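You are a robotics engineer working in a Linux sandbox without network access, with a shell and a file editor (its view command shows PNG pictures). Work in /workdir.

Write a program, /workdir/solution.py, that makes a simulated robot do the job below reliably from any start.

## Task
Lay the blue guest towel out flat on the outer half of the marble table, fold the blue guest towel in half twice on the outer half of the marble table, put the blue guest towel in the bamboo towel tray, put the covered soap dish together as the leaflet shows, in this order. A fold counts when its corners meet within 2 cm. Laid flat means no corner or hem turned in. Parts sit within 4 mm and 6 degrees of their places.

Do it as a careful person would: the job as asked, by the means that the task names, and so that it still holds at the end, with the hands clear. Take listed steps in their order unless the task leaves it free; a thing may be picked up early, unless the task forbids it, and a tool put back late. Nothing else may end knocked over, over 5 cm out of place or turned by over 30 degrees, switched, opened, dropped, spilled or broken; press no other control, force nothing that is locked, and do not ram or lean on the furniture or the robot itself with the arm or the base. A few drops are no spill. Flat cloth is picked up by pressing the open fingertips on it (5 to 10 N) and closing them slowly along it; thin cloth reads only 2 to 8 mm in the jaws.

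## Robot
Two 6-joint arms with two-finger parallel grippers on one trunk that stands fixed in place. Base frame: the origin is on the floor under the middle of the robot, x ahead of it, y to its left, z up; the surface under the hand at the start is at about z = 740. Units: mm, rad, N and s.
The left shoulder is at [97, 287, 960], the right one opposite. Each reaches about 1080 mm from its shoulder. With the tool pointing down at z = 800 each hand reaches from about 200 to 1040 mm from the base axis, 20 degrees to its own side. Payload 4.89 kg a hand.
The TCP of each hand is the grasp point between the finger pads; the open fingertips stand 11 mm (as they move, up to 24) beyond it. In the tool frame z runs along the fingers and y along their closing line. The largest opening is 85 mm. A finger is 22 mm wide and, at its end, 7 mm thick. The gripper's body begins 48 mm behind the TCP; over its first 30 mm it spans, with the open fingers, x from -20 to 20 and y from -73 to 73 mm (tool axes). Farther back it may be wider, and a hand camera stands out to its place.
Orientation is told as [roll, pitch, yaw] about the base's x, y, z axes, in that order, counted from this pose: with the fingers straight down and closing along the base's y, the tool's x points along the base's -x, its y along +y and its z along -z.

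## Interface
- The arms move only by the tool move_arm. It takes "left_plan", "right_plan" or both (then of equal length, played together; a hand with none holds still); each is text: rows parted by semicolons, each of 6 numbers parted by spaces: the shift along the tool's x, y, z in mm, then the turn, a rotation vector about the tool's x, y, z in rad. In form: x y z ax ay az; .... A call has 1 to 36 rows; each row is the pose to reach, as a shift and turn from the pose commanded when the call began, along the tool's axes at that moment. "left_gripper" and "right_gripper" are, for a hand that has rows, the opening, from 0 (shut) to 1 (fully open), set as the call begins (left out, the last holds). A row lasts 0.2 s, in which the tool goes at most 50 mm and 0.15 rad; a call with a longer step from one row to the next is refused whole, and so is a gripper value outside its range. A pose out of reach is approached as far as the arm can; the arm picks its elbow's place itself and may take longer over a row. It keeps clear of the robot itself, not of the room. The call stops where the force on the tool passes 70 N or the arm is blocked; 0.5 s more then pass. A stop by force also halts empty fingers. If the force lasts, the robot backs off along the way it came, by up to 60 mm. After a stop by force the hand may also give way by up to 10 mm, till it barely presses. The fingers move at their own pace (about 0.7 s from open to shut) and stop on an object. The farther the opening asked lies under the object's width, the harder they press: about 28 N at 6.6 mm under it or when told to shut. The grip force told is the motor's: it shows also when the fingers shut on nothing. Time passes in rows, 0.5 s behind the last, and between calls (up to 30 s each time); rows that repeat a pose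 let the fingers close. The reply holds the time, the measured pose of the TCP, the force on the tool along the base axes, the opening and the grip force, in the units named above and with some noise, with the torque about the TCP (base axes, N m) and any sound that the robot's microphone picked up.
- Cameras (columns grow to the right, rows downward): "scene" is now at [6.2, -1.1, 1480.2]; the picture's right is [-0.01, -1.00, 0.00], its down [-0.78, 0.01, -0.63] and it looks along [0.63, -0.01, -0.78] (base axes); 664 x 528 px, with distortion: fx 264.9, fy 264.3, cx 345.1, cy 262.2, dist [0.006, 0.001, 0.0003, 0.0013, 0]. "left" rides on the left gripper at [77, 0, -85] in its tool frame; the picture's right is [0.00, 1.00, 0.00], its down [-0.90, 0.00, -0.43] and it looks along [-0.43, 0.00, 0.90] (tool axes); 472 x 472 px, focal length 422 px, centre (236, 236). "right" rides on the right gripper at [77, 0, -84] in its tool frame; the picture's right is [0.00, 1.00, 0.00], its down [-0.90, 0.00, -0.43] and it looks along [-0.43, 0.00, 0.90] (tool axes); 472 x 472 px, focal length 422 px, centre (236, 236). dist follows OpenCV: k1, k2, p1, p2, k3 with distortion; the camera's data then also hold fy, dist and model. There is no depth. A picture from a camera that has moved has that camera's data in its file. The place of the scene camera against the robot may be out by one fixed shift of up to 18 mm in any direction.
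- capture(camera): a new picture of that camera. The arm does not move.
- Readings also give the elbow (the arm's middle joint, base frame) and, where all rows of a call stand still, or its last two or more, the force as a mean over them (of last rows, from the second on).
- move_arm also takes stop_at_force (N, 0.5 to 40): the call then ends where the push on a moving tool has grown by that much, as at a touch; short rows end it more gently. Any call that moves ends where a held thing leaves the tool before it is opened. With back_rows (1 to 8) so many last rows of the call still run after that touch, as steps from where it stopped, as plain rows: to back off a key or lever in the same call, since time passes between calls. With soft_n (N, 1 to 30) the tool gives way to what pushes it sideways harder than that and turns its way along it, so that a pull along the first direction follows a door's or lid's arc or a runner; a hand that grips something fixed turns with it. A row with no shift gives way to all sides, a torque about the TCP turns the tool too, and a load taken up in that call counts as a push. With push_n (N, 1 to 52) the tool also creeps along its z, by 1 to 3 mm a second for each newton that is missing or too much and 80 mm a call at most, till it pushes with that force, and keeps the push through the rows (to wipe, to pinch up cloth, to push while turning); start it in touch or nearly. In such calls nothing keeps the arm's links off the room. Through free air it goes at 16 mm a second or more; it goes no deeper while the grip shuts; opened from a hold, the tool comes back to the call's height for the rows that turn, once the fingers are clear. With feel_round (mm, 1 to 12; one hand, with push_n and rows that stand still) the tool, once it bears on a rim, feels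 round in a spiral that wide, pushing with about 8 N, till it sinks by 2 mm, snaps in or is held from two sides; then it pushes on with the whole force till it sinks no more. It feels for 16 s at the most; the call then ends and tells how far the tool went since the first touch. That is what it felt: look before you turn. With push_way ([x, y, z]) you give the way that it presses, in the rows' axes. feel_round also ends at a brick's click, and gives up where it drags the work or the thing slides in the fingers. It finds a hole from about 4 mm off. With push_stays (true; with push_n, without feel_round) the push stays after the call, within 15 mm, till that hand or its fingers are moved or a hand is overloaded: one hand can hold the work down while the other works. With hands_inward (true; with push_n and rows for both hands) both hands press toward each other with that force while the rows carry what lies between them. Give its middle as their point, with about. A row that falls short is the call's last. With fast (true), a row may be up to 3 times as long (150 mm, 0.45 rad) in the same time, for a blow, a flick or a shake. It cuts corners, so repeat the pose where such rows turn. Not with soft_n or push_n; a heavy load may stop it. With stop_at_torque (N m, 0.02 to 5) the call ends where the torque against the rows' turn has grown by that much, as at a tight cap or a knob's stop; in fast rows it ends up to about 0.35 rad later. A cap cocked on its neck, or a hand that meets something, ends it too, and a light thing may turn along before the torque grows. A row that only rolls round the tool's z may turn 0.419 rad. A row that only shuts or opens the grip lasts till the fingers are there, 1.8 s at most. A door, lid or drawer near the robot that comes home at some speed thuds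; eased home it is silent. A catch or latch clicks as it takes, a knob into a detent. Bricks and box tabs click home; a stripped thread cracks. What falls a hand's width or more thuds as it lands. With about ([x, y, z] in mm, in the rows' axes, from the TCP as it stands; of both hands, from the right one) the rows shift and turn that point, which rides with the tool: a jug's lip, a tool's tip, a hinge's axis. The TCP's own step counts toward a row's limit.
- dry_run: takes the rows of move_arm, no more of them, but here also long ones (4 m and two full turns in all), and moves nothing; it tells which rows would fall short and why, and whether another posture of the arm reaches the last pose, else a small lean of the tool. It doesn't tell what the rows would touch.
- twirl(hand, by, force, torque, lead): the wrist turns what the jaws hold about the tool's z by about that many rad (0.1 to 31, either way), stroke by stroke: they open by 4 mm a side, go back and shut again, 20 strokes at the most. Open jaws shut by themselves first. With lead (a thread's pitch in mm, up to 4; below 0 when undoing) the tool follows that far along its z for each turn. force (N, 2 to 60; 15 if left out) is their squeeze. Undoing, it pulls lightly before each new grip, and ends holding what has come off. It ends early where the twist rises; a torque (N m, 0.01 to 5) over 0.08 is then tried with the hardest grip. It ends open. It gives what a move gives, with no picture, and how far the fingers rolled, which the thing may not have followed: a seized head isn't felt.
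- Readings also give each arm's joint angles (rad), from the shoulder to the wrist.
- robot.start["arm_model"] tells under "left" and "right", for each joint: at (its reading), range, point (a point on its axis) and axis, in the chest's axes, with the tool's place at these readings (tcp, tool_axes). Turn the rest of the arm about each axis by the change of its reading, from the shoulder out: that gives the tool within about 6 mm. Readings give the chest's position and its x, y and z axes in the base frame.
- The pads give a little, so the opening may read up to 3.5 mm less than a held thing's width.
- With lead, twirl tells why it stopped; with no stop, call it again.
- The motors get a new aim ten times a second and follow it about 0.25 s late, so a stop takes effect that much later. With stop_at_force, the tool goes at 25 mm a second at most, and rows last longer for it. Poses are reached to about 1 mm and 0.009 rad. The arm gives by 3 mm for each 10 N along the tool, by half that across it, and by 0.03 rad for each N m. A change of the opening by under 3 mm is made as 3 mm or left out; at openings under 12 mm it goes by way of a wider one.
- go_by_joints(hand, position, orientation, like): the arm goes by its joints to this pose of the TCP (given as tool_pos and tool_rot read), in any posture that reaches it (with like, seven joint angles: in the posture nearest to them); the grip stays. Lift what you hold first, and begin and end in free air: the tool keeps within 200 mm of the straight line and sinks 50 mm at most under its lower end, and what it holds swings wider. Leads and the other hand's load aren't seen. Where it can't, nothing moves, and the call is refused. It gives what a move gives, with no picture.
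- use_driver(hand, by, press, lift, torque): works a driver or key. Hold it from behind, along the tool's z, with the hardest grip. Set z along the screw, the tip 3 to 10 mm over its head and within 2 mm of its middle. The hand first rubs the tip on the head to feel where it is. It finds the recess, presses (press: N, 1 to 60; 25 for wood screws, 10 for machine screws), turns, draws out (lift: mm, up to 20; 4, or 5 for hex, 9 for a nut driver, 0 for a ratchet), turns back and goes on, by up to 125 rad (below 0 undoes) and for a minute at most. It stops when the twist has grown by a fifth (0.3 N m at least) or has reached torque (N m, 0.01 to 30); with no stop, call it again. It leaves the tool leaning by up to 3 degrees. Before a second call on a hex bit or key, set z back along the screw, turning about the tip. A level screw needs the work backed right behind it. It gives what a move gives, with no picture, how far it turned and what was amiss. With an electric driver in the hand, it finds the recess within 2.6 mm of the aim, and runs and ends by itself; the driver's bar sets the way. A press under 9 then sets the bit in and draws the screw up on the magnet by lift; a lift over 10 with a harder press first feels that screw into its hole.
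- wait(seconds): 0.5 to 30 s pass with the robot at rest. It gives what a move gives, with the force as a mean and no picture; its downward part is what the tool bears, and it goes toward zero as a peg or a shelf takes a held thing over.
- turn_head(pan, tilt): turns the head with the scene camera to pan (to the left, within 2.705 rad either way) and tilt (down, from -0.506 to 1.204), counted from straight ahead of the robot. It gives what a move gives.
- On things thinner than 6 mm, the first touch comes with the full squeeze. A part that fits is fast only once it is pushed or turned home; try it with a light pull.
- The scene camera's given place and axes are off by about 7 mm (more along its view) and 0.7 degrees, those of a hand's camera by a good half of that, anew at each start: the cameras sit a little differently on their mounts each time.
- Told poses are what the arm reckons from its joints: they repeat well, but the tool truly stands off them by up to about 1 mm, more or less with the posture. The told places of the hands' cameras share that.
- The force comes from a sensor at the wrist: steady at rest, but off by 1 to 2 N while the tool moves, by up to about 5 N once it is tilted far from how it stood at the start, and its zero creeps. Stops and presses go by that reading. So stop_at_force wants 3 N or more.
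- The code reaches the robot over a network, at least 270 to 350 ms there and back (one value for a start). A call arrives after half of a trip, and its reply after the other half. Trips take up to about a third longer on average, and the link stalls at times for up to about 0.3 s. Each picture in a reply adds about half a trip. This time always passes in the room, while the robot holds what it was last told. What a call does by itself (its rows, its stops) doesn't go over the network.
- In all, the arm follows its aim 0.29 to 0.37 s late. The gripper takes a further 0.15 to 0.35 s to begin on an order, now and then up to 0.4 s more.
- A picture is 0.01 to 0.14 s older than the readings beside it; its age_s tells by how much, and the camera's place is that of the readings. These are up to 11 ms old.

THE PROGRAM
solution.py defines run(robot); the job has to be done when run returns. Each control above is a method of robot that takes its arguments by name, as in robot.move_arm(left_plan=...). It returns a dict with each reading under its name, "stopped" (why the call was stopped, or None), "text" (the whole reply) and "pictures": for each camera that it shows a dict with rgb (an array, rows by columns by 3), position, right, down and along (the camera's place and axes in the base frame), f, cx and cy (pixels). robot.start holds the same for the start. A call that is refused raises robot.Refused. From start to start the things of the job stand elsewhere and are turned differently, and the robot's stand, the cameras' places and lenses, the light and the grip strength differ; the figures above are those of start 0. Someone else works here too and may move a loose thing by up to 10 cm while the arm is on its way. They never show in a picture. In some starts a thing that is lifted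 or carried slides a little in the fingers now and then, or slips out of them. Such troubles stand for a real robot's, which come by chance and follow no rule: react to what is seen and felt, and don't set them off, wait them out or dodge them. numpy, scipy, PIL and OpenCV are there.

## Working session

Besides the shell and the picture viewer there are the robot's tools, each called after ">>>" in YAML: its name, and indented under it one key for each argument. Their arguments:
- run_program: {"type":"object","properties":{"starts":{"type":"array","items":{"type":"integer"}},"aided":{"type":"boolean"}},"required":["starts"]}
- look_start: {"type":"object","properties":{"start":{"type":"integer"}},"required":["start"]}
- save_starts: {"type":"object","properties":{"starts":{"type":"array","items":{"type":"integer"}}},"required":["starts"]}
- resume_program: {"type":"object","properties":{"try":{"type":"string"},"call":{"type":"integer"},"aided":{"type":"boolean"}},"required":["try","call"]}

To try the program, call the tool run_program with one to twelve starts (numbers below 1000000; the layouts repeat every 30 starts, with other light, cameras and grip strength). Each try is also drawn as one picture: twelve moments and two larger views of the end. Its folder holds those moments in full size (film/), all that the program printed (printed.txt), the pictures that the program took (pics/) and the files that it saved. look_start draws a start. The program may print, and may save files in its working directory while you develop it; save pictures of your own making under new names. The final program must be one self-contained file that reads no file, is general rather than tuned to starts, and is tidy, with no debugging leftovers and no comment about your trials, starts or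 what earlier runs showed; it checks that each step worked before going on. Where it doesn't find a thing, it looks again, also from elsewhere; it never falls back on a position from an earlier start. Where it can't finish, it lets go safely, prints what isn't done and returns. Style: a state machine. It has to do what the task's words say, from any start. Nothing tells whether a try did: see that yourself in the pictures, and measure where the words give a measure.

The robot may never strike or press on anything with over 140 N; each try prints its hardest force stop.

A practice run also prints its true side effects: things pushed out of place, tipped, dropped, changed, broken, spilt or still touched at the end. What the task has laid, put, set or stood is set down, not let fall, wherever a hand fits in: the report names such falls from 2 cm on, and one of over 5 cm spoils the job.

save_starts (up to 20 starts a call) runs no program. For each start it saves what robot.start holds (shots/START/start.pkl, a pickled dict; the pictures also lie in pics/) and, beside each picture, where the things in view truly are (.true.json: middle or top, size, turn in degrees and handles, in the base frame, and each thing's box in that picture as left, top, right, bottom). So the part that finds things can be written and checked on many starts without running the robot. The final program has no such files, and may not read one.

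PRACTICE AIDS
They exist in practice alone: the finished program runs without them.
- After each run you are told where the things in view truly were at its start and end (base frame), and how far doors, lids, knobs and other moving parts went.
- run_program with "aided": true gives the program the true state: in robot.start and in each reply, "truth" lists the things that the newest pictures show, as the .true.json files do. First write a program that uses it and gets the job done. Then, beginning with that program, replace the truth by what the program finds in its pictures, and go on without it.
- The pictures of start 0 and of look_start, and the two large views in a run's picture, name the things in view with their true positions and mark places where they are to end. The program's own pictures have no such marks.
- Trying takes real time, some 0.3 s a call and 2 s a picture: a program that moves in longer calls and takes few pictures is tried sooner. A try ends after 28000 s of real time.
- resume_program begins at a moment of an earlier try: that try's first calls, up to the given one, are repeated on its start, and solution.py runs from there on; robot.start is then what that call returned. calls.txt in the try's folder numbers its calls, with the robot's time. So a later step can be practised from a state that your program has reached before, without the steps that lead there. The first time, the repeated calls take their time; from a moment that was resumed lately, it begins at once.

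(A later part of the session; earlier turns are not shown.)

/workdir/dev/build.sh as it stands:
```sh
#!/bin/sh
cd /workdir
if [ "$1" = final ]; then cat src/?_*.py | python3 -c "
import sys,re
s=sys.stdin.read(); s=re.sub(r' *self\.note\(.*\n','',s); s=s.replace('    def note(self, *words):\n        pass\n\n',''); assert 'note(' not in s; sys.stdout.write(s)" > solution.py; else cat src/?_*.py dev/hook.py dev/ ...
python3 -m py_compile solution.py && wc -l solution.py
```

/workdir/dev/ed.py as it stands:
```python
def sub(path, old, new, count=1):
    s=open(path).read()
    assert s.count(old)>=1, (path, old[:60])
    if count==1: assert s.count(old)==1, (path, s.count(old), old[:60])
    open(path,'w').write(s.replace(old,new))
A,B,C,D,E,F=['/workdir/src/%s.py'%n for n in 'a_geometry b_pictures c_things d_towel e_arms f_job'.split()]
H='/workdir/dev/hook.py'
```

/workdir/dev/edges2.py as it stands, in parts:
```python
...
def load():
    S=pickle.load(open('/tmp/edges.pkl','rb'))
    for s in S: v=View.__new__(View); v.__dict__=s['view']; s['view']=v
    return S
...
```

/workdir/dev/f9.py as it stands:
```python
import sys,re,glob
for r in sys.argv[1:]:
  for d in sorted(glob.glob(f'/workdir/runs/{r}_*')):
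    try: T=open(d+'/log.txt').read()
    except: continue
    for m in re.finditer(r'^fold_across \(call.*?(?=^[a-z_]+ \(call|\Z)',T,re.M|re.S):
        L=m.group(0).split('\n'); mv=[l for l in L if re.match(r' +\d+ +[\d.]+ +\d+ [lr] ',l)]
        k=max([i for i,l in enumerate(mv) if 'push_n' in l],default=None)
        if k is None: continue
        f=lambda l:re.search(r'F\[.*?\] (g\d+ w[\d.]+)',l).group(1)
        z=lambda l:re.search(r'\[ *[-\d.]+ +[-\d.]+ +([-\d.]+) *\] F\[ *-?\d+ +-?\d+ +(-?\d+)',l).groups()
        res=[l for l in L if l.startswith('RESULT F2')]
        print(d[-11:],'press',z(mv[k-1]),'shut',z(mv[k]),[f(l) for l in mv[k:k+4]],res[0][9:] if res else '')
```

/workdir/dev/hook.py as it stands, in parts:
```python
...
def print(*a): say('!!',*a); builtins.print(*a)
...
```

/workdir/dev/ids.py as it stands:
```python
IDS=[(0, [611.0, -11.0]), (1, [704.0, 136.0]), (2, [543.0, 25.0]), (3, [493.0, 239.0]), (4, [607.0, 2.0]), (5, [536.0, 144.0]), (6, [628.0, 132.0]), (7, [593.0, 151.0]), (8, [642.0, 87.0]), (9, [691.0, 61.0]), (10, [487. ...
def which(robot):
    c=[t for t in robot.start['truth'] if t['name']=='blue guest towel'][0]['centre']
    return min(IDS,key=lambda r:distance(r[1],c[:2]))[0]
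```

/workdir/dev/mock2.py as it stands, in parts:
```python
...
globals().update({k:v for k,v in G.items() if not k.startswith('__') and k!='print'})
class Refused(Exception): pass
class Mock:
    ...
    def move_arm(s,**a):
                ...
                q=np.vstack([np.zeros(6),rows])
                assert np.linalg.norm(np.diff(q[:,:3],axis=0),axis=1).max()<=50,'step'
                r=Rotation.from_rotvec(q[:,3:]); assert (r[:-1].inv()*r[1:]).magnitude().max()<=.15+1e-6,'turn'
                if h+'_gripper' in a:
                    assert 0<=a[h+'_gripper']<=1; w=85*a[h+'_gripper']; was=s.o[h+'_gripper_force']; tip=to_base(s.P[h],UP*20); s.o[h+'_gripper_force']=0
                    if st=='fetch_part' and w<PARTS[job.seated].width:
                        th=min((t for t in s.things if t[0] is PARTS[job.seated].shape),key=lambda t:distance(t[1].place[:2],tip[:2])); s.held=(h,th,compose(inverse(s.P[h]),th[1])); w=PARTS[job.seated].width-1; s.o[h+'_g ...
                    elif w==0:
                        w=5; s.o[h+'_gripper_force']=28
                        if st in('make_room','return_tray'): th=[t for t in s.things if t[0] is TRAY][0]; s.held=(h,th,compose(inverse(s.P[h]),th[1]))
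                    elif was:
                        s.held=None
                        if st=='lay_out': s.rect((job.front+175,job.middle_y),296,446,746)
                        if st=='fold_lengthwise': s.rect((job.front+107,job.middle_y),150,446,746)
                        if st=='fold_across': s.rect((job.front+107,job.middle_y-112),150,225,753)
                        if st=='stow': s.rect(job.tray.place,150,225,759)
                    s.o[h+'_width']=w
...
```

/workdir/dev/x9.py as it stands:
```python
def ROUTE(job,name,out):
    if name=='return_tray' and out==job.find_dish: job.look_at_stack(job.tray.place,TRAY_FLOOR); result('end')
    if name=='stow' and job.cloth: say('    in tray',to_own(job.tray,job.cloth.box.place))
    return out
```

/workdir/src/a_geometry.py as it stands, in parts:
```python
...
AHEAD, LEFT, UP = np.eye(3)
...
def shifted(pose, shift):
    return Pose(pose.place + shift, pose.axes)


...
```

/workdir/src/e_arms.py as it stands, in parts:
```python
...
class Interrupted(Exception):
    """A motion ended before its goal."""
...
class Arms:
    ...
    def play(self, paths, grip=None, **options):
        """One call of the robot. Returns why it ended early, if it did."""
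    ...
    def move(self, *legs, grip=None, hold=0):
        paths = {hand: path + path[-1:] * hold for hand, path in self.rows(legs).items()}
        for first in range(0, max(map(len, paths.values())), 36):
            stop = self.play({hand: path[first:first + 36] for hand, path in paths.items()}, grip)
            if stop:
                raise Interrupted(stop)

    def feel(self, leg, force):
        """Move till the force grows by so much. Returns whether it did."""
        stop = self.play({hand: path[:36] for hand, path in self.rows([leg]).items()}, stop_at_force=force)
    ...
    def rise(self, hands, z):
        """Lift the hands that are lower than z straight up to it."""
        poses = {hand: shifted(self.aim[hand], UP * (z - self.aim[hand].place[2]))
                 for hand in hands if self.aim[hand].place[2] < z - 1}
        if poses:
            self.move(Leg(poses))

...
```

```bash
cd /workdir && sed -i 's/(g\\d+ w\[\\d.\]+)/(?:g\\d+ )?w[\\d.]+)/; s/F\\\[\.\*?\\\] (?:/F\\[.*?\\] ((?:/' dev/f9.py && grep -n "f=lambda" dev/f9.py; python3 dev/f9.py 019 020 021 025 027 028
```

```text
10:        f=lambda l:re.search(r'F\[.*?\] ((?:g\d+ )?w[\d.]+)',l).group(1)
019_start11 press ('765.2', '3') shut ('769.7', '8') ['w12.9', 'w11.5', 'w11.5', 'w11.5']  [-3 -8  7] [-11  -1   7] [-8  8 17] base [365 -67 743] spread 17
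/019_start5 press ('765.5', '4') shut ('769.3', '8') ['w6.8', 'w6.4', 'w6.4', 'w6.4']  [  3 -15   4] [  5 -13  10] [11 -3 19] base [ 394 -133  743] spread 15
/019_start6 press ('765.3', '3') shut ('769.8', '8') ['w12.8', 'w12.4', 'w12.8', 'w12.8']  [ -3 -11   6] [-5 -7 11] [ 3  3 18] base [ 461 -107  743] spread 15
/019_start6 press ('765.9', '4') shut ('769.5', '8') ['w14.4', 'w14.4', 'w14.4', 'w14.4']  [ 10 -12   5] [ 7 -5 18] [ 7  4 20] base [ 498 -125  744] spread 16
/019_start9 press ('765.2', '3') shut ('769.8', '7') ['w6.7', 'w6.3', 'w6.3', 'w6.3']  [ -1 -15   5] [ -3 -14  11] [ 2 -1 18] base [ 483 -118  743] spread 15
020_start11 press ('764.3', '6') shut ('769.7', '8') ['g18 w14.4', 'g17 w14.1', 'g17 w14.1', 'g18 w14.4']  [ -4 -10   7] [-5 -4 12] [ 1  8 19] base [367 -70 743] spread 19
020_start11 press ('765.4', '4') shut ('769.4', '8') ['g18 w14.8', 'g15 w12.9', 'g14 w12.9', 'g14 w12.9']  [ -1 -14  12] [ 15 -13  11] [27  4 33] base [ 375 -132  743] spread 33
020_start11 press ('765.5', '3') shut ('769.6', '8') ['g17 w14.4', 'g17 w14.4', 'g18 w14.4', 'g17 w14.4']  [-1 -2  6] [ 2  1 15] [ 3 11 20] base [ 387 -100  743] spread 14
/020_start2 press ('765.6', '4') shut ('770.7', '7') ['g37 w10.4', 'g34 w10.0', 'g35 w10.0', 'g35 w10.0']  [ 2 -9  3] [ 1 -2 11] [ 6  5 21] base [ 425 -208  743] spread 15
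/020_start2 press ('766.', '4') shut ('770.6', '8') ['g39 w12.8', 'g35 w12.0', 'g35 w12.0', 'g36 w12.0']  [ -2 -12   4] [ 10 -13  11] [19  1 18] base [ 422 -219  743] spread 25
/020_start2 press ('765.9', '4') shut ('770.4', '7') ['g41 w9.2', 'g41 w9.2', 'g41 w9.2', 'g40 w8.8']  [  3 -15   5] [  5 -16  11] [ 4 -3 17] base [ 435 -193  743] spread 17
/020_start5 press ('765.', '4') shut ('769.9', '8') ['g42 w10.8', 'g36 w9.2', 'g37 w9.2', 'g37 w9.2']  [-3 -9  8] [  4 -15  14] [ 7 -1 20] base [ 367 -111  743] spread 16
/020_start5 press ('765.3', '4') shut ('770.4', '7') ['g32 w9.6', 'g28 w8.4', 'g28 w8.4', 'g27 w8.4']  [  1 -15   6] [ 10 -22   8] [ 32 -18  16] base [ 377 -174  745] spread 37
/020_start5 press ('764.', '6') shut ('769.7', '7') ['g32 w8.4', 'g25 w6.8', 'g25 w6.8', 'g25 w6.8']  [  2 -13   5] [  7 -10  11] [ 9 -2 25] base [ 385 -183  743] spread 13
/020_start6 press ('765.5', '4') shut ('770.', '8') ['g27 w12.8', 'g27 w12.4', 'g27 w12.4', 'g26 w12.4']  [-6 -9  9] [-8 -4 13] [ 3  5 20] base [ 479 -158  743] spread 17
/020_start6 press ('765.', '5') shut ('769.7', '8') ['g29 w12.0', 'g23 w10.0', 'g23 w10.0', 'g22 w10.0']  [  2 -10   4] [ 12 -10  10] [18  5 27] base [ 508 -120  743] spread 22
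/020_start8 press ('765.1', '4') shut ('770.3', '6') ['g33 w8.8', 'g28 w7.3', 'g29 w7.3', 'g28 w7.3']  [  5 -10   7] [ 11 -14  11] [11 -1 18] base [ 480 -226  743] spread 18
/020_start8 press ('764.5', '5') shut ('770.1', '8') ['g32 w10.8', 'g30 w9.1', 'g29 w9.1', 'g25 w7.7']  [ 0 -7  6] [  2 -11  12] [ 6  5 20] base [ 465 -230  743] spread 16
/020_start8 press ('764.8', '4') shut ('769.7', '8') ['g33 w12.9', 'g17 w8.0', 'g17 w8.0', 'g16 w8.0']  [ 3 -7  8] [  8 -12  12] [ 5  1 27] base [ 477 -224  743] spread 14
/020_start9 press ('765.2', '4') shut ('770.', '7') ['g29 w8.8', 'g27 w8.0', 'g27 w8.0', 'g26 w8.0']  [  3 -10   7] [  6 -13  12] [14  5 17] base [ 492 -124  744] spread 20
021_start31 press ('764.5', '4') shut ('769.6', '8') ['g31 w11.3', 'g28 w10.4', 'g28 w10.4', 'g28 w10.4']  [ -2 -13   8] [  2 -15  13] [ 5 -1 21] base [458 -33 743] spread 15
021_start33 press ('765.', '6') shut ('770.', '9') ['g36 w8.7', 'g31 w7.2', 'g31 w7.2', 'g30 w7.2']  [ -8 -10   7] [  4 -10  12] [ 6  2 19] base [317 -15 743] spread 18
021_start33 press ('764.4', '5') shut ('769.6', '6') ['g25 w6.8', 'g24 w6.8', 'g23 w6.8', 'g23 w6.8']  [  8 -12   1] [  8 -13   7] [10 -1 20] base [331 -34 746] spread 15
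021_start33 press ('764.6', '6') shut ('769.5', '8') ['g36 w6.8', 'g34 w6.5', 'g34 w6.5', 'g34 w6.5']  [  1 -13   3] [  1 -15  12] [13  1 22] base [332 -83 744] spread 20
021_start34 press ('769.7', '3') shut ('769.6', '7') ['g21 w4.7', 'g22 w4.4', 'g21 w4.4', 'g21 w4.4']  [ -4 -12   8] [ 8  3 19] [-11 195  -1] base [ 420 -143  744] spread 207
021_start34 press ('765.5', '4') shut ('769.9', '7') ['g20 w10.9', 'g16 w8.8', 'g16 w8.8', 'g16 w8.3']  [-1 -2  7] [12 -2 12] [ 5 14 28] base [ 434 -200  743] spread 17
021_start37 press ('764.3', '5') shut ('770.5', '7') ['g21 w7.2', 'g18 w6.8', 'g19 w6.8', 'g19 w6.8']  [  4 -11   5] [ 5 -7 11] [10 -2 22] base [ 371 -105  745] spread 12
021_start37 press ('764.4', '5') shut ('769.7', '8') ['g27 w6.8', 'g23 w6.0', 'g22 w6.0', 'g39 w5.2']  [  2 -12   8] [  6 -10  15] [13 19 35] base [ 367 -110  743] spread 33
021_start42 press ('765.3', '3') shut ('769.8', '9') ['g31 w9.8', 'g24 w7.4', 'g24 w7.4', 'g24 w7.4']  [ -1 -12   6] [-9 -9 11] [-2  4 19] base [ 433 -126  743] spread 16
021_start43 press ('763.5', '6') shut ('768.6', '8') ['g26 w6.8', 'g25 w6.5', 'g26 w6.5', 'g25 w6.5']  [ -2 -12   5] [ -8 -13  11] [-9  2 19] base [414 -53 743] spread 16
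021_start44 press ('764.2', '5') shut ('769.1', '6') ['g27 w6.5', 'g26 w6.5', 'g27 w5.9', 'g27 w6.5']  [  1 -13   6] [  1 -15  12] [ 4  1 19] base [ 449 -105  743] spread 16
021_start44 press ('764.2', '5') shut ('768.8', '7') ['g9 w7.6', 'g9 w7.6', 'g9 w7.6', 'g9 w7.6']  [ -2 -11   3] [  2 -13  11] [ 5  2 24] base [ 428 -128  743] spread 15
021_start45 press ('765.2', '4') shut ('769.4', '7') ['g24 w6.8', 'g24 w6.5', 'g23 w6.5', 'g23 w6.5']  [ -1 -13   6] [  9 -16  11] [ 8 -5 18] base [513 -46 743] spread 18
021_start46 press ('764.7', '4') shut ('769.6', '7') ['g26 w6.5', 'g26 w6.5', 'g26 w6.5', 'g26 w6.5']  [ -4 -14   5] [  3 -16  11] [ 6 -4 17] base [ 418 -115  743] spread 16
021_start47 press ('764.4', '4') shut ('769.1', '9') ['g33 w11.2', 'g33 w11.2', 'g33 w11.2', 'g32 w10.8']  [ -2 -14   6] [  0 -11  11] [ 6 -4 18] base [ 460 -174  743] spread 14
021_start49 press ('763.8', '5') shut ('769.', '7') ['g8 w8.2', 'g7 w7.9', 'g6 w7.9', 'g7 w8.2']  [ -2 -12   6] [  9 -12  11] [ 7 -3 18] base [ 498 -139  743] spread 15
021_start49 press ('764.8', '4') shut ('769.1', '7') ['g13 w8.9', 'g10 w7.6', 'g10 w7.6', 'g10 w7.6']  [ -3 -12   8] [-2 -9 13] [ 7  3 24] base [ 468 -178  743] spread 18
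021_start51 press ('764.1', '6') shut ('770.2', '6') ['g26 w13.2', 'g26 w13.2', 'g25 w13.2', 'g25 w13.2']  [-1 -7  7] [ 6 -7 14] [ 7  6 16] base [419 -87 746] spread 15
021_start51 press ('764.7', '6') shut ('769.8', '8') ['g20 w7.5', 'g19 w6.9', 'g19 w6.9', 'g19 w6.9']  [  0 -14   7] [ -1 -11  13] [ 7  0 23] base [441 -47 743] spread 16
025_start30 press ('764.6', '6') shut ('769.7', '7') ['g11 w7.1', 'g11 w7.1', 'g11 w7.1', 'g11 w7.1']  [ -1 -12   6] [ -7 -10  12] [-2  1 19] base [ 434 -229  743] spread 13
025_start32 press ('772.8', '6') shut ('770.2', '6') ['g38 w4.4', 'g38 w4.0', 'g38 w4.0', 'g38 w4.0']  [-3 -6  8] [11  4 12] [-43 140 -29] base [ 417 -167  743] spread 151
025_start35 press ('764.3', '5') shut ('769.1', '8') ['g37 w12.4', 'g34 w11.6', 'g35 w11.6', 'g35 w12.1']  [-3 -8  7] [-6 -8 13] [-5  5 20] base [ 371 -112  743] spread 13
025_start36 press ('764.6', '5') shut ('769.6', '6') ['g41 w12.0', 'g38 w11.2', 'g39 w11.2', 'g38 w11.2']  [-1 -7  7] [-4 -3 11] [-6  8 21] base [ 476 -101  743] spread 16
025_start38 press ('764.1', '5') shut ('769.6', '8') ['g16 w8.2', 'g14 w7.3', 'g14 w7.3', 'g14 w7.3']  [ -2 -10   5] [ -3 -10  11] [-2  3 21] base [ 484 -175  743] spread 13
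025_start39 press ('765.4', '4') shut ('770.2', '6') ['g28 w8.5', 'g25 w7.6', 'g25 w7.6', 'g25 w7.6']  [  2 -18   6] [ -5 -10   9] [ 0  0 17] base [ 490 -123  743] spread 18
025_start40 press ('764.7', '3') shut ('769.6', '7') ['g21 w11.2', 'g15 w8.8', 'g14 w8.4', 'g14 w8.4']  [  1 -16   8] [ -1 -13  14] [ 6  3 26] base [ 329 -199  743] spread 20
025_start41 press ('765.', '3') shut ('769.7', '8') ['g21 w13.5', 'g20 w13.2', 'g20 w13.2', 'g20 w13.2']  [-6 -7  6] [-5 -8 12] [ 0 10 22] base [368 -65 743] spread 19
025_start53 press ('766.6', '5') shut ('772.1', '8') ['g20 w12.1', 'g21 w10.9', 'g20 w11.3', 'g21 w11.3']  [ -2 -12   9] [  4 -10  14] [ 0  3 21] base [ 525 -116  743] spread 15
025_start54 press ('765.', '4') shut ('770.1', '7') ['g33 w10.3', 'g30 w9.7', 'g30 w9.7', 'g29 w9.2']  [ -2 -12   7] [ -1 -12  15] [ 2  1 21] base [327 -83 743] spread 14
025_start55 press ('765.4', '3') shut ('769.1', '7') ['g7 w7.9', 'g7 w7.6', 'g7 w7.6', 'g7 w7.9']  [ -3 -12   6] [  1 -12  12] [-3 -2 20] base [ 526 -191  743] spread 12
025_start56 press ('764.', '5') shut ('769.8', '9') ['g26 w6.3', 'g25 w6.3', 'g24 w6.3', 'g24 w6.3']  [ -2 -16   4] [ -1 -16  10] [ 3 -3 19] base [ 335 -167  743] spread 16
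027_start53 press ('763.5', '6') shut ('770.4', '7') ['g13 w7.4', 'g21 w4.7', 'g20 w4.7', 'g20 w4.7']  [ -2 -12  10] [12 -2 16] [17 19 24] base [ 522 -153  743] spread 36
027_start53 press ('764.4', '5') shut ('769.5', '7') ['g16 w8.6', 'g14 w7.4', 'g14 w7.0', 'g14 w7.0']  [ -1 -12   5] [-7 -8 17] [ 2 -1 22] base [ 543 -168  743] spread 12
028_start32 press ('764.6', '5') shut ('770.2', '7') ['g36 w10.8', 'g33 w10.1', 'g33 w10.1', 'g33 w10.1']  [-4 -5  6] [-2 -5 12] [-1  7 18] base [ 418 -181  743] spread 12
```

```bash
cd /workdir && python3 - <<'E'
import sys; sys.path.insert(0,'/workdir/dev')
from ed import *
sub(F,"""            raise Interrupted(stop)
        arms.rise(['right'], 840)
""","""            raise Interrupted(stop)
        arms.play({'right': [shifted(arms.aim['right'], 25 * UP)]})     # may stop where the splayed fingers spring back
        arms.rise(['right'], 840)
""")
E
dev/build.sh dev/x9.py && cd dev && timeout 500 python3 mock2.py 3 2>&1 | tail -8; grep -v '^  *[0-9]\+ \+[0-9.]\+ ' /tmp/mock/log.txt | head -40 | cut -c1-160
```

```text
2002 solution.py
Giving up: could not fold the towel in half again
Not done: fold the towel in half again
Not done: put the towel in the tray
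Not done: put the soap dish together
sim time 1105.950000000001
survey (call 0)
      towel [[403, 100, 746], [463, 200, 746], [453, 320, 746], [533, 260, 746]] 1
find_surroundings (call 3)
    front 298 limit 430
make_room (call 6)
make_room (call 13)
inspect_towel (call 16)
    whole True area 0.168 flaw 31.9 [195.   91.3 200.  223.1] fill 0.54 [(array([456.1, 317.9, 746.7]), np.float32(0.15)), (array([406.7, 101.9, 746.5]), np.flo
take_corners (call 19)
    NOTE true [3, 4]
lay_out (call 25)
    NOTE half 235.0 [5, 5]
inspect_towel (call 32)
      towel [[325, -61, 746], [325, 384, 746], [621, 384, 746], [621, -61, 746]] 1
    whole True area 0.993 flaw 1.7 [295.5 445.6 295.5 444. ] fill 1.01 
fold_lengthwise (call 36)
    NOTE corners [(array([620.8, 383.1, 746.5]), array([325.8, 383.1, 746.5])), (array([620.5, -61.4, 746.5]), array([325.7, -61.4, 746.5]))]
    NOTE left S0 [325.8 384.1 746.5] 207.0 -34.2 16.0
    NOTE right S0 [325.5 -61.4 746.5] 208.0 -37.6 16.0
    NOTE left S1 [325.8 384.1 746.5] 137.0
    NOTE right S1 [325.5 -61.4 746.5] 138.0
    NOTE end [array([345.7, 357.1, 756.1]), array([341.5, -57.4, 756.1])]
check_strip (call 52)
      towel [[330, -61, 746], [330, 384, 746], [480, 384, 746], [480, -61, 746]] 1
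    NOTE left strip [331.8 384.1 749.8] 1.0 147.0
    NOTE right strip [331.7 -61.4 749.8] 1.0 147.0
    NOTE striplength 445.5 0.0
RESULT F1 left [150   0   0] right [150   0   0] base [330 384 746] [330 -61 746]
fold_across (call 55)
RESULT F2 [150   0   0] [150 445   0] [  0 445   0] base [330 -61 746] spread 470
    stack 445.5 295.5 True
check_strip (call 62)
      towel [[330, -63, 753], [330, 161, 753], [480, 161, 753], [480, -63, 753]] 1
RESULT F1 left [150   0   0] right [150   0   0] base [330 161 753] [330 -63 753]
inspect_towel (call 65)
    whole True area 0.258 flaw 1.8 [151.5 223.9 151.5 223.7] fill 1.01 
shake_out (call 68)
    NOTE pinched [355.  -37.4 746.5] 34.0 4.0 5
lay_in_line (call 73)
inspect_towel (call 78)
```

```bash
cd /workdir/dev && tail -8 mock2.py; sed -i "s/w=5; s.o\[h+'_gripper_force'\]=28/w=7 if st=='fold_across' else 5; s.o[h+'_gripper_force']=28/" mock2.py && sed -i "s/^class Refused(Exception): pass/G['Layers'].spread=lambda s:10.\nclass Refused(Exception): pass/" mock2.py && timeout 550 python3 mock2.py 3 2>&1 | tail -8; grep -v '^  *[0-9]\+ \+[0-9.]\+ ' /tmp/mock/log.txt | grep -v '^    ' | tr '\n' ';' | cut -c1-2500
```

```text
        for sd in(-1,1): poly(to_base(s.P[camera],prism(22,6.5,.5,-40,fingertip(w),(0,sd*(w/2+3.3)))),(60,60,60))
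        im=cv2.resize(im,(472,472),interpolation=cv2.INTER_AREA); cv2.imwrite('/tmp/mock/%03d.png'%s.spy.n,im[...,::-1])
        return dict(text='taken',stopped=None,truth=[dict(name='blue guest towel',own_corners=s.towel[:4],lies_open=1)],pictures={camera:dict(rgb=im,position=cam.place,right=cam.axes[:,0],down=cam.axes[:,1],along=cam.axes[:,2],f=422,cx=236,cy=236)})
m=Mock(int(sys.argv[1])); old=G['SETUP']
def setup(job,robot): m.job=job; m.spy=job.arms.robot; old(job,robot)
G['SETUP']=setup
G['calibrate']=lambda p: Calibration(EXACT_MOUNT,np.ones(3),1.0)
G['run'](m); print('sim time',m.o['t'])
Giving up: could not find the drain grid
Not done: put the soap dish together
sim time 243.64999999999975
survey (call 0);find_surroundings (call 3);make_room (call 6);make_room (call 13);inspect_towel (call 16);take_corners (call 19);lay_out (call 25);inspect_towel (call 32);fold_lengthwise (call 36);check_strip (call 52);RESULT F1 left [150   0   0] right [150   0   0] base [330 384 746] [330 -61 746];fold_across (call 55);RESULT F2 [150   0   0] [150 224   0] [  0 224   0] base [330 -63 753] spread 270;check_stack (call 71);slide_to_edge (call 80);RESULT slide_to_edge [150   0   0] [150 225   0] [  0 225   0] base [270  59 753] spread 270;stow (call 87);RESULT stow [150   0   0] [150 225   0] [  0 225   0] base [ 369 -412  759] spread 270;check_stack (call 97);return_tray (call 103);return_tray (call 111);RESULT end [150   0   0] [150 225   0] [  0 225   0] base [ 369 -291  758] spread 270;find_dish (call 116);fetch_part (call 123);look_for_part (call 123);fetch_part (call 125);look_for_part (call 125);fetch_part (call 127);look_for_part (call 127);fetch_part (call 129);look_for_part (call 129);fetch_part (call 131);look_for_part (call 131);fetch_part (call 133);look_for_part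 (call 133);fetch_part (call 135);look_for_part (call 135);fetch_part (call 137);look_for_part (call 137);fetch_part (call 139);look_for_part (call 139);fetch_part (call 141);look_for_part (call 141);!! Giving up: could not find the drain grid;finish (call 141);!! Not done: put the soap dish together;wall 7;
```

```bash
cd /workdir/dev && for n in 0 1 5 9; do timeout 130 python3 mock2.py $n 2>&1 | tail -3; grep -v '^  *[0-9]\+ \+[0-9.]\+ ' /tmp/mock/log.txt | grep -v '^    ' | sed -n '/find_dish/,$p' | tr '\n' ';' | cut -c1-500; echo; done
```

```text
sim time 316.4999999999999
find_dish (call 114);fetch_part (call 121);place_part (call 128);check_part (call 134);fetch_part (call 136);place_part (call 143);check_part (call 149);fetch_part (call 151);place_part (call 158);check_part (call 164);fetch_part (call 166);place_part (call 173);check_part (call 179);finish (call 181);wall 5;

sim time 319.49999999999983
find_dish (call 116);fetch_part (call 123);place_part (call 130);check_part (call 136);fetch_part (call 138);place_part (call 145);check_part (call 151);fetch_part (call 153);place_part (call 160);check_part (call 166);fetch_part (call 168);place_part (call 175);check_part (call 181);finish (call 183);wall 5;

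sim time 316.0999999999999
find_dish (call 116);fetch_part (call 123);place_part (call 130);check_part (call 136);fetch_part (call 138);place_part (call 145);check_part (call 151);fetch_part (call 153);place_part (call 160);check_part (call 166);fetch_part (call 168);place_part (call 175);check_part (call 181);finish (call 183);wall 5;

sim time 320.0999999999998
find_dish (call 116);fetch_part (call 123);place_part (call 130);check_part (call 136);fetch_part (call 138);place_part (call 145);check_part (call 151);fetch_part (call 153);place_part (call 160);check_part (call 166);fetch_part (call 168);place_part (call 175);check_part (call 181);finish (call 183);wall 5;
```

```bash
cd /workdir/dev && timeout 130 python3 mock2.py 3 2>&1 | tail -3; python3 - <<'E'
import json,cv2,numpy as np
T=json.load(open('/workdir/shots/3/pics/000_scene.true.json'))['things']
for t in T: print(t['name'],t.get('centre'),t.get('yaw'),t.get('tilt'))
E
grep -n -A12 '^find_dish' /workdir/runs/021_start33/log.txt | head -40 | cut -c1-170; ls /tmp/mock/*.png | tail -3; cp /tmp/mock/125.png /workdir/dev/a.png
```

```text
Giving up: could not find the drain grid
Not done: put the soap dish together
sim time 243.64999999999975
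blue guest towel [493.0, 239.0, 760.0] None None
outer half of the marble table None 90.0 None
tray None -89.0 None
lavender guest soap [329.0, 451.0, 756.0] -164.0 15
lavender guest soap [371.0, 533.0, 759.0] -166.0 0
china soap dish cover [633.0, 555.0, 787.0] -90.0 0
china soap dish [520.0, 555.0, 758.0] -90.0 0
soap board [508.0, 555.0, 744.0] -90.0 0
soap dish leaflet [792.0, 217.0, 873.0] -107.0 0
bamboo towel tray [444.0, -179.0, 754.0] -89.0 0
494:find_dish (call 397)
495-  398 853.6  6 r [ 368.7 -319.8 1060. ] F[0 1 0] g0 w85.1  
496-  399 855.8  6 l [ 380.8  552.7 1253.4] F[-1  1  0] g0 w85.1  
497-  401 860.0 11 l [569.4 519.6 873.9] F[-2  0  0] g0 w85.1  
498-  403 862.1  3 l [570.1 554.8 879.2] F[-2 -1  0] g0 w85.1  
499-    fit DISH [520.2 554.7 758.5] yaw 90.1 tilt 0.2 q 1.00 d [0.4 1.2 0.5]
500-        true [520.0, 555.0, 758.0] -90.0 0 err [ 0.2 -0.3  0.5]
501-    fit DISH [520.2 554.7 758.5] yaw 90.1 tilt 0.2 q 1.00 d [ 0.4 -5.8  0.5]
502-        true [520.0, 555.0, 758.0] -90.0 0 err [ 0.2 -0.3  0.5]
503-    fit DISH [527.9 554.7 758.7] yaw 90.0 tilt 0.3 q 0.64 d [0.3 0.5 0.7]
504-        true [520.0, 555.0, 758.0] -90.0 0 err [ 7.9 -0.3  0.7]
505-fetch_part (call 404)
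506-  405 865.8 11 l [340.6 705.5 872.2] F[-1  0  0] g0 w85.1  
/tmp/mock/557.png
/tmp/mock/558.png
/tmp/mock/560.png
```

View /workdir/dev/a.png

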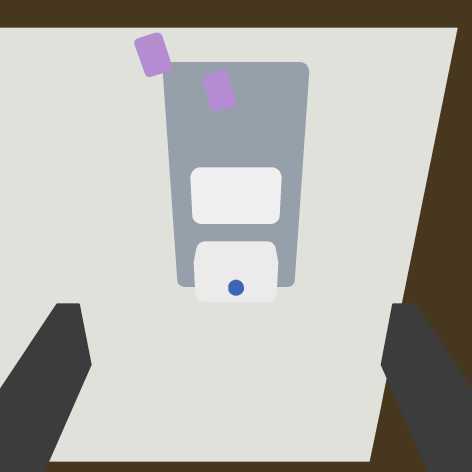

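>>> run_program:
  starts: [33,51,57,58,59,60,61,62,63,64,65,66]
  aided: true

```text
start 33: the program ran to its end; ended at 525 s after 279 calls; force stops 0; side effects: none; picture: runs/029_start33/film.png
truly, at the start (base frame, mm): blue guest towel middle [493.0, 239.0, 760.0], its own corners [[583.0, 142.0, 743.0], [472.0, 199.0, 743.0], [368.0, 186.0, 777.0], [546.0, 397.0, 749.0]], 31% lying open; outer half of the marble table top [513.0, 200.0, 740.0], turned 90.0 degrees; tray top [444.0, -179.0, 746.0], turned -89.0 degrees; bamboo drain grid middle [343.0, 658.0, 755.0], turned -70.0 degrees; lavender guest soap middle [329.0, 451.0, 756.0], turned -164.0 degrees; lavender guest soap middle [371.0, 533.0, 759.0], turned -166.0 degrees; china soap dish cover middle [633.0, 555.0, 787.0], turned -90.0 degrees; china soap dish middle [520.0, 555.0, 758.0], turned -90.0 degrees; soap board middle [508.0, 555.0, 744.0], turned -90.0 degrees; soap dish leaflet middle [792.0, 217.0, 873.0], turned -107.0 degrees; bamboo towel tray middle [444.0, -179.0, 754.0], turned -89.0 degrees
truly, at the end (base frame, mm): blue guest towel middle [456.0, -187.0, 760.0], its own corners [[394.0, -298.0, 761.0], [396.0, -296.0, 749.0], [394.0, -286.0, 771.0], [394.0, -301.0, 767.0]], 25% lying open; outer half of the marble table top [513.0, 200.0, 740.0], turned 90.0 degrees; tray top [446.0, -179.0, 746.0], turned -90.0 degrees; china soap dish cover middle [519.0, 556.0, 795.0], turned -89.0 degrees; china soap dish middle [520.0, 555.0, 758.0], turned -90.0 degrees; soap board middle [508.0, 555.0, 744.0], turned -90.0 degrees; bamboo towel tray middle [446.0, -179.0, 754.0], turned -90.0 degrees; soap dish leaflet middle [792.0, 217.0, 873.0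], turned -107.0 degrees

start 51: the program ran to its end; ended at 1133 s after 572 calls; force stops 0; side effects: none; picture: runs/029_start51/film.png
truly, at the start (base frame, mm): blue guest towel middle [614.0, 180.0, 763.0], its own corners [[708.0, 96.0, 743.0], [595.0, 139.0, 743.0], [509.0, 91.0, 747.0], [631.0, 321.0, 755.0]], 24% lying open; tray top [548.0, -180.0, 746.0], turned -90.0 degrees; bamboo drain grid middle [520.0, 624.0, 755.0], turned -73.0 degrees; lavender guest soap middle [427.0, 582.0, 757.0], turned 55.0 degrees; lavender guest soap middle [711.0, 449.0, 757.0], turned -58.0 degrees; china soap dish cover middle [742.0, 640.0, 787.0], turned 70.0 degrees; china soap dish middle [620.0, 555.0, 758.0], turned -90.0 degrees; soap board middle [608.0, 555.0, 744.0], turned -90.0 degrees; bamboo towel tray middle [548.0, -180.0, 754.0], turned -90.0 degrees
truly, at the end (base frame, mm): blue guest towel middle [556.0, -185.0, 760.0], its own corners [[495.0, -299.0, 754.0], [493.0, -291.0, 749.0], [495.0, -288.0, 768.0], [494.0, -298.0, 763.0]], 25% lying open; outer half of the marble table top [613.0, 200.0, 740.0], turned 90.0 degrees; tray top [548.0, -181.0, 746.0], turned -90.0 degrees; china soap dish cover middle [621.0, 557.0, 795.0], turned 90.0 degrees; china soap dish middle [620.0, 555.0, 758.0], turned -90.0 degrees; soap board middle [608.0, 555.0, 744.0], turned -90.0 degrees; bamboo towel tray middle [548.0, -181.0, 754.0], turned -90.0 degrees; soap dish leaflet middle [915.0, 306.0, 873.0], turned -97.0 degrees
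Interrupted: stopped in row 18 (right hand): the held thing left the tool; the commanded pose is now the measured one

start 57: the program ran to its end; ended at 506 s after 271 calls; force stops 0; side effects: none; picture: runs/029_start57/film.png
truly, at the start (base frame, mm): blue guest towel middle [580.0, 203.0, 760.0], its own corners [[689.0, 134.0, 743.0], [571.0, 159.0, 743.0], [449.0, 123.0, 760.0], [593.0, 361.0, 746.0]], 32% lying open; outer half of the marble table top [563.0, 150.0, 740.0], turned 90.0 degrees; tray top [513.0, -123.0, 746.0], turned -89.0 degrees; bamboo drain grid middle [445.0, 553.0, 759.0], turned -2.0 degrees; lavender guest soap middle [412.0, 455.0, 759.0], turned -86.0 degrees; lavender guest soap middle [478.0, 455.0, 759.0], turned -93.0 degrees; china soap dish cover middle [683.0, 505.0, 787.0], turned -90.0 degrees; soap board middle [558.0, 505.0, 744.0], turned -90.0 degrees; china soap dish middle [570.0, 505.0, 758.0], turned -90.0 degrees; bamboo towel tray middle [513.0, -123.0, 754.0], turned -89.0 degrees
truly, at the end (base frame, mm): blue guest towel middle [527.0, -131.0, 761.0], its own corners [[467.0, -251.0, 754.0], [467.0, -241.0, 749.0], [463.0, -232.0, 766.0], [471.0, -242.0, 761.0]], 25% lying open; outer half of the marble table top [563.0, 150.0, 740.0], turned 90.0 degrees; tray top [515.0, -124.0, 746.0], turned -89.0 degrees; china soap dish cover middle [570.0, 506.0, 795.0], turned -90.0 degrees; china soap dish middle [570.0, 505.0, 758.0], turned -90.0 degrees; soap board middle [558.0, 505.0, 744.0], turned -90.0 degrees; bamboo towel tray middle [515.0, -124.0, 754.0], turned -89.0 degrees; soap dish leaflet middle [846.0, 204.0, 873.0], turned -88.0 degrees
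Interrupted: stopped in row 12 (left hand): the held thing left the tool; the commanded pose is now the measured one

start 58: the program ran to its end; ended at 1001 s after 479 calls; force stops 0; side effects: none; picture: runs/029_start58/film.png
truly, at the start (base frame, mm): blue guest towel middle [654.0, 180.0, 760.0], its own corners [[748.0, 92.0, 743.0], [638.0, 135.0, 743.0], [527.0, 126.0, 785.0], [679.0, 331.0, 778.0]], 32% lying open; outer half of the marble table top [663.0, 100.0, 740.0], turned 90.0 degrees; tray top [598.0, -280.0, 746.0], turned -90.0 degrees; bamboo drain grid middle [553.0, 561.0, 757.0], turned 179.0 degrees; lavender guest soap middle [478.0, 387.0, 757.0], turned 129.0 degrees; lavender guest soap middle [653.0, 351.0, 757.0], turned -12.0 degrees; china soap dish cover middle [783.0, 455.0, 787.0], turned -90.0 degrees; china soap dish middle [670.0, 455.0, 758.0], turned -90.0 degrees; soap board middle [658.0, 455.0, 744.0], turned -90.0 degrees; bamboo towel tray middle [598.0, -280.0, 754.0], turned -90.0 degrees
truly, at the end (base frame, mm): blue guest towel middle [611.0, -284.0, 757.0], its own corners [[540.0, -397.0, 755.0], [540.0, -387.0, 749.0], [548.0, -383.0, 768.0], [539.0, -395.0, 769.0]], 28% lying open; outer half of the marble table top [663.0, 100.0, 740.0], turned 90.0 degrees; tray top [598.0, -278.0, 746.0], turned -90.0 degrees; china soap dish cover middle [671.0, 456.0, 795.0], turned -90.0 degrees; china soap dish middle [670.0, 455.0, 758.0], turned -90.0 degrees; soap board middle [658.0, 455.0, 744.0], turned -90.0 degrees; soap dish leaflet middle [953.0, 288.0, 873.0], turned -90.0 degrees; bamboo towel tray middle [598.0, -278.0, 754.0], turned -90.0 degrees

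start 59: the program ran to its end; ended at 459 s after 242 calls; force stops 0; side effects: none; picture: runs/029_start59/film.png
truly, at the start (base frame, mm): blue guest towel middle [704.0, -4.0, 760.0], its own corners [[803.0, -78.0, 743.0], [696.0, -45.0, 743.0], [600.0, -83.0, 780.0], [720.0, 162.0, 747.0]], 30% lying open; outer half of the marble table top [713.0, 50.0, 740.0], turned 90.0 degrees; tray top [630.0, -346.0, 746.0], turned -89.0 degrees; bamboo drain grid middle [580.0, 495.0, 759.0], turned -160.0 degrees; lavender guest soap middle [623.0, 255.0, 751.0], turned 104.0 degrees; lavender guest soap middle [631.0, 342.0, 759.0], turned 8.0 degrees; china soap dish cover middle [851.0, 479.0, 785.0], turned 99.0 degrees; bamboo towel tray middle [630.0, -346.0, 754.0], turned -89.0 degrees; china soap dish middle [720.0, 405.0, 758.0], turned -90.0 degrees; soap board middle [708.0, 405.0, 744.0], turned -90.0 degrees
truly, at the end (base frame, mm): blue guest towel middle [644.0, -359.0, 761.0], its own corners [[574.0, -467.0, 755.0], [580.0, -470.0, 749.0], [569.0, -453.0, 767.0], [600.0, -471.0, 767.0]], 25% lying open; outer half of the marble table top [713.0, 50.0, 740.0], turned 90.0 degrees; tray top [631.0, -348.0, 746.0], turned -89.0 degrees; china soap dish cover middle [721.0, 405.0, 795.0], turned 90.0 degrees; china soap dish middle [720.0, 405.0, 758.0], turned -90.0 degrees; soap board middle [708.0, 405.0, 744.0], turned -90.0 degrees; bamboo towel tray middle [631.0, -348.0, 754.0], turned -89.0 degrees; soap dish leaflet middle [969.0, 49.0, 873.0], turned -85.0 degrees

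start 60: the program ran to its end; ended at 356 s after 191 calls; force stops 0; side effects: none; picture: runs/029_start60/film.png
truly, at the start (base frame, mm): blue guest towel middle [611.0, -11.0, 762.0], its own corners [[713.0, -77.0, 743.0], [600.0, -56.0, 743.0], [502.0, -104.0, 759.0], [613.0, 149.0, 748.0]], 29% lying open; outer half of the marble table top [613.0, 0.0, 740.0], turned 90.0 degrees; tray top [527.0, -401.0, 746.0], turned -90.0 degrees; bamboo drain grid middle [512.0, 440.0, 755.0], turned -120.0 degrees; lavender guest soap middle [429.0, 292.0, 757.0], turned -98.0 degrees; lavender guest soap middle [515.0, 263.0, 759.0], turned 147.0 degrees; china soap dish cover middle [744.0, 455.0, 786.0], turned -105.0 degrees; china soap dish middle [620.0, 355.0, 758.0], turned -90.0 degrees; soap board middle [608.0, 355.0, 744.0], turned -90.0 degrees; bamboo towel tray middle [527.0, -401.0, 754.0], turned -90.0 degrees
truly, at the end (base frame, mm): blue guest towel middle [539.0, -409.0, 759.0], its own corners [[471.0, -522.0, 754.0], [472.0, -512.0, 749.0], [468.0, -510.0, 768.0], [475.0, -520.0, 760.0]], 27% lying open; outer half of the marble table top [613.0, 0.0, 740.0], turned 90.0 degrees; tray top [527.0, -402.0, 746.0], turned -90.0 degrees; china soap dish cover middle [620.0, 356.0, 795.0], turned -90.0 degrees; china soap dish middle [620.0, 355.0, 758.0], turned -90.0 degrees; soap board middle [608.0, 355.0, 744.0], turned -90.0 degrees; bamboo towel tray middle [527.0, -402.0, 754.0], turned -90.0 degrees; soap dish leaflet middle [910.0, 115.0, 873.0], turned -94.0 degrees

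start 61: the program ran to its end; ended at 477 s after 242 calls; force stops 0; side effects: none; picture: runs/029_start61/film.png
truly, at the start (base frame, mm): blue guest towel middle [704.0, 136.0, 760.0], its own corners [[785.0, 35.0, 744.0], [682.0, 96.0, 743.0], [574.0, 87.0, 779.0], [751.0, 292.0, 747.0]], 32% lying open; outer half of the marble table top [663.0, 150.0, 740.0], turned 90.0 degrees; tray top [595.0, -162.0, 746.0], turned -98.0 degrees; bamboo drain grid middle [553.0, 595.0, 755.0], turned 134.0 degrees; lavender guest soap middle [493.0, 479.0, 759.0], turned -157.0 degrees; lavender guest soap middle [578.0, 455.0, 759.0], turned -93.0 degrees; china soap dish cover middle [783.0, 505.0, 787.0], turned -90.0 degrees; bamboo towel tray middle [595.0, -162.0, 754.0], turned -98.0 degrees; china soap dish middle [670.0, 505.0, 758.0], turned -90.0 degrees; soap board middle [658.0, 505.0, 744.0], turned -90.0 degrees
truly, at the end (base frame, mm): blue guest towel middle [608.0, -175.0, 758.0], its own corners [[524.0, -269.0, 755.0], [516.0, -262.0, 749.0], [518.0, -257.0, 766.0], [519.0, -270.0, 760.0]], 27% lying open; outer half of the marble table top [663.0, 150.0, 740.0], turned 90.0 degrees; tray top [596.0, -162.0, 746.0], turned -98.0 degrees; china soap dish cover middle [670.0, 505.0, 795.0], turned -90.0 degrees; china soap dish middle [670.0, 505.0, 758.0], turned -90.0 degrees; soap board middle [658.0, 505.0, 744.0], turned -90.0 degrees; bamboo towel tray middle [596.0, -162.0, 754.0], turned -98.0 degrees; soap dish leaflet middle [968.0, 225.0, 873.0], turned -94.0 degrees
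Interrupted: stopped in row 7 (left hand): the held thing left the tool; the commanded pose is now the measured one

start 62: the simulator could not run this start; take another

start 63: the program ran to its end; ended at 708 s after 366 calls; force stops 0; side effects: none; picture: runs/029_start63/film.png
truly, at the start (base frame, mm): blue guest towel middle [493.0, 239.0, 760.0], its own corners [[583.0, 142.0, 743.0], [472.0, 199.0, 743.0], [368.0, 186.0, 777.0], [546.0, 397.0, 749.0]], 31% lying open; outer half of the marble table top [513.0, 200.0, 740.0], turned 90.0 degrees; tray top [444.0, -179.0, 746.0], turned -89.0 degrees; bamboo drain grid middle [343.0, 658.0, 755.0], turned -70.0 degrees; lavender guest soap middle [329.0, 451.0, 756.0], turned -164.0 degrees; lavender guest soap middle [371.0, 533.0, 759.0], turned -166.0 degrees; china soap dish cover middle [633.0, 555.0, 787.0], turned -90.0 degrees; china soap dish middle [520.0, 555.0, 758.0], turned -90.0 degrees; soap board middle [508.0, 555.0, 744.0], turned -90.0 degrees; soap dish leaflet middle [792.0, 217.0, 873.0], turned -107.0 degrees; bamboo towel tray middle [444.0, -179.0, 754.0], turned -89.0 degrees
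truly, at the end (base frame, mm): blue guest towel middle [457.0, -188.0, 762.0], its own corners [[394.0, -301.0, 755.0], [391.0, -283.0, 765.0], [394.0, -292.0, 749.0], [399.0, -301.0, 751.0]], 25% lying open; outer half of the marble table top [513.0, 200.0, 740.0], turned 90.0 degrees; tray top [446.0, -178.0, 746.0], turned -90.0 degrees; china soap dish cover middle [519.0, 556.0, 795.0], turned -91.0 degrees; china soap dish middle [520.0, 555.0, 758.0], turned -90.0 degrees; soap board middle [508.0, 555.0, 744.0], turned -90.0 degrees; bamboo towel tray middle [446.0, -178.0, 754.0], turned -90.0 degrees; soap dish leaflet middle [792.0, 217.0, 873.0], turned -107.0 degrees

start 64: the simulator could not run this start; take another

start 65: the program ran to its end; ended at 407 s after 224 calls; force stops 0; side effects: none; picture: runs/029_start65/film.png
truly, at the start (base frame, mm): blue guest towel middle [536.0, 144.0, 759.0], its own corners [[632.0, 55.0, 743.0], [519.0, 100.0, 743.0], [409.0, 86.0, 786.0], [563.0, 300.0, 747.0]], 32% lying open; outer half of the marble table top [563.0, 100.0, 740.0], turned 90.0 degrees; tray top [481.0, -254.0, 746.0], turned -88.0 degrees; bamboo drain grid middle [404.0, 487.0, 759.0], turned 55.0 degrees; lavender guest soap middle [463.0, 357.0, 758.0], turned -44.0 degrees; lavender guest soap middle [623.0, 350.0, 756.0], turned 175.0 degrees; china soap dish cover middle [738.0, 530.0, 784.0], turned 143.0 degrees; bamboo towel tray middle [481.0, -254.0, 754.0], turned -88.0 degrees; china soap dish middle [570.0, 455.0, 758.0], turned -90.0 degrees; soap board middle [558.0, 455.0, 744.0], turned -90.0 degrees; soap dish leaflet middle [881.0, 175.0, 873.0], turned -89.0 degrees
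truly, at the end (base frame, mm): blue guest towel middle [493.0, -262.0, 757.0], its own corners [[427.0, -376.0, 757.0], [425.0, -368.0, 749.0], [425.0, -363.0, 768.0], [431.0, -378.0, 762.0]], 26% lying open; outer half of the marble table top [563.0, 100.0, 740.0], turned 90.0 degrees; tray top [481.0, -254.0, 746.0], turned -88.0 degrees; china soap dish cover middle [571.0, 456.0, 795.0], turned 90.0 degrees; china soap dish middle [570.0, 455.0, 758.0], turned -90.0 degrees; soap board middle [558.0, 455.0, 744.0], turned -90.0 degrees; bamboo towel tray middle [481.0, -254.0, 754.0], turned -88.0 degrees; soap dish leaflet middle [881.0, 175.0, 873.0], turned -89.0 degrees

start 66: the program ran to its end; ended at 426 s after 218 calls; force stops 0; side effects: none; picture: runs/029_start66/film.png
truly, at the start (base frame, mm): blue guest towel middle [628.0, 132.0, 761.0], its own corners [[727.0, 54.0, 743.0], [616.0, 92.0, 743.0], [497.0, 71.0, 779.0], [646.0, 296.0, 747.0]], 32% lying open; outer half of the marble table top [663.0, 100.0, 740.0], turned 90.0 degrees; tray top [580.0, -259.0, 746.0], turned -88.0 degrees; bamboo drain grid middle [515.0, 523.0, 755.0], turned -21.0 degrees; lavender guest soap middle [509.0, 373.0, 759.0], turned -68.0 degrees; lavender guest soap middle [578.0, 405.0, 759.0], turned -93.0 degrees; china soap dish cover middle [840.0, 537.0, 784.0], turned -75.0 degrees; china soap dish middle [670.0, 455.0, 758.0], turned -90.0 degrees; soap board middle [658.0, 455.0, 744.0], turned -90.0 degrees; bamboo towel tray middle [580.0, -259.0, 754.0], turned -88.0 degrees
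truly, at the end (base frame, mm): blue guest towel middle [593.0, -266.0, 757.0], its own corners [[526.0, -380.0, 757.0], [523.0, -374.0, 749.0], [530.0, -369.0, 769.0], [530.0, -378.0, 762.0]], 26% lying open; outer half of the marble table top [663.0, 100.0, 740.0], turned 90.0 degrees; tray top [582.0, -258.0, 746.0], turned -88.0 degrees; china soap dish cover middle [670.0, 455.0, 795.0], turned -90.0 degrees; china soap dish middle [670.0, 455.0, 758.0], turned -90.0 degrees; soap board middle [658.0, 455.0, 744.0], turned -90.0 degrees; bamboo towel tray middle [582.0, -258.0, 754.0], turned -88.0 degrees; soap dish leaflet middle [978.0, 203.0, 873.0], turned -90.0 degrees
```

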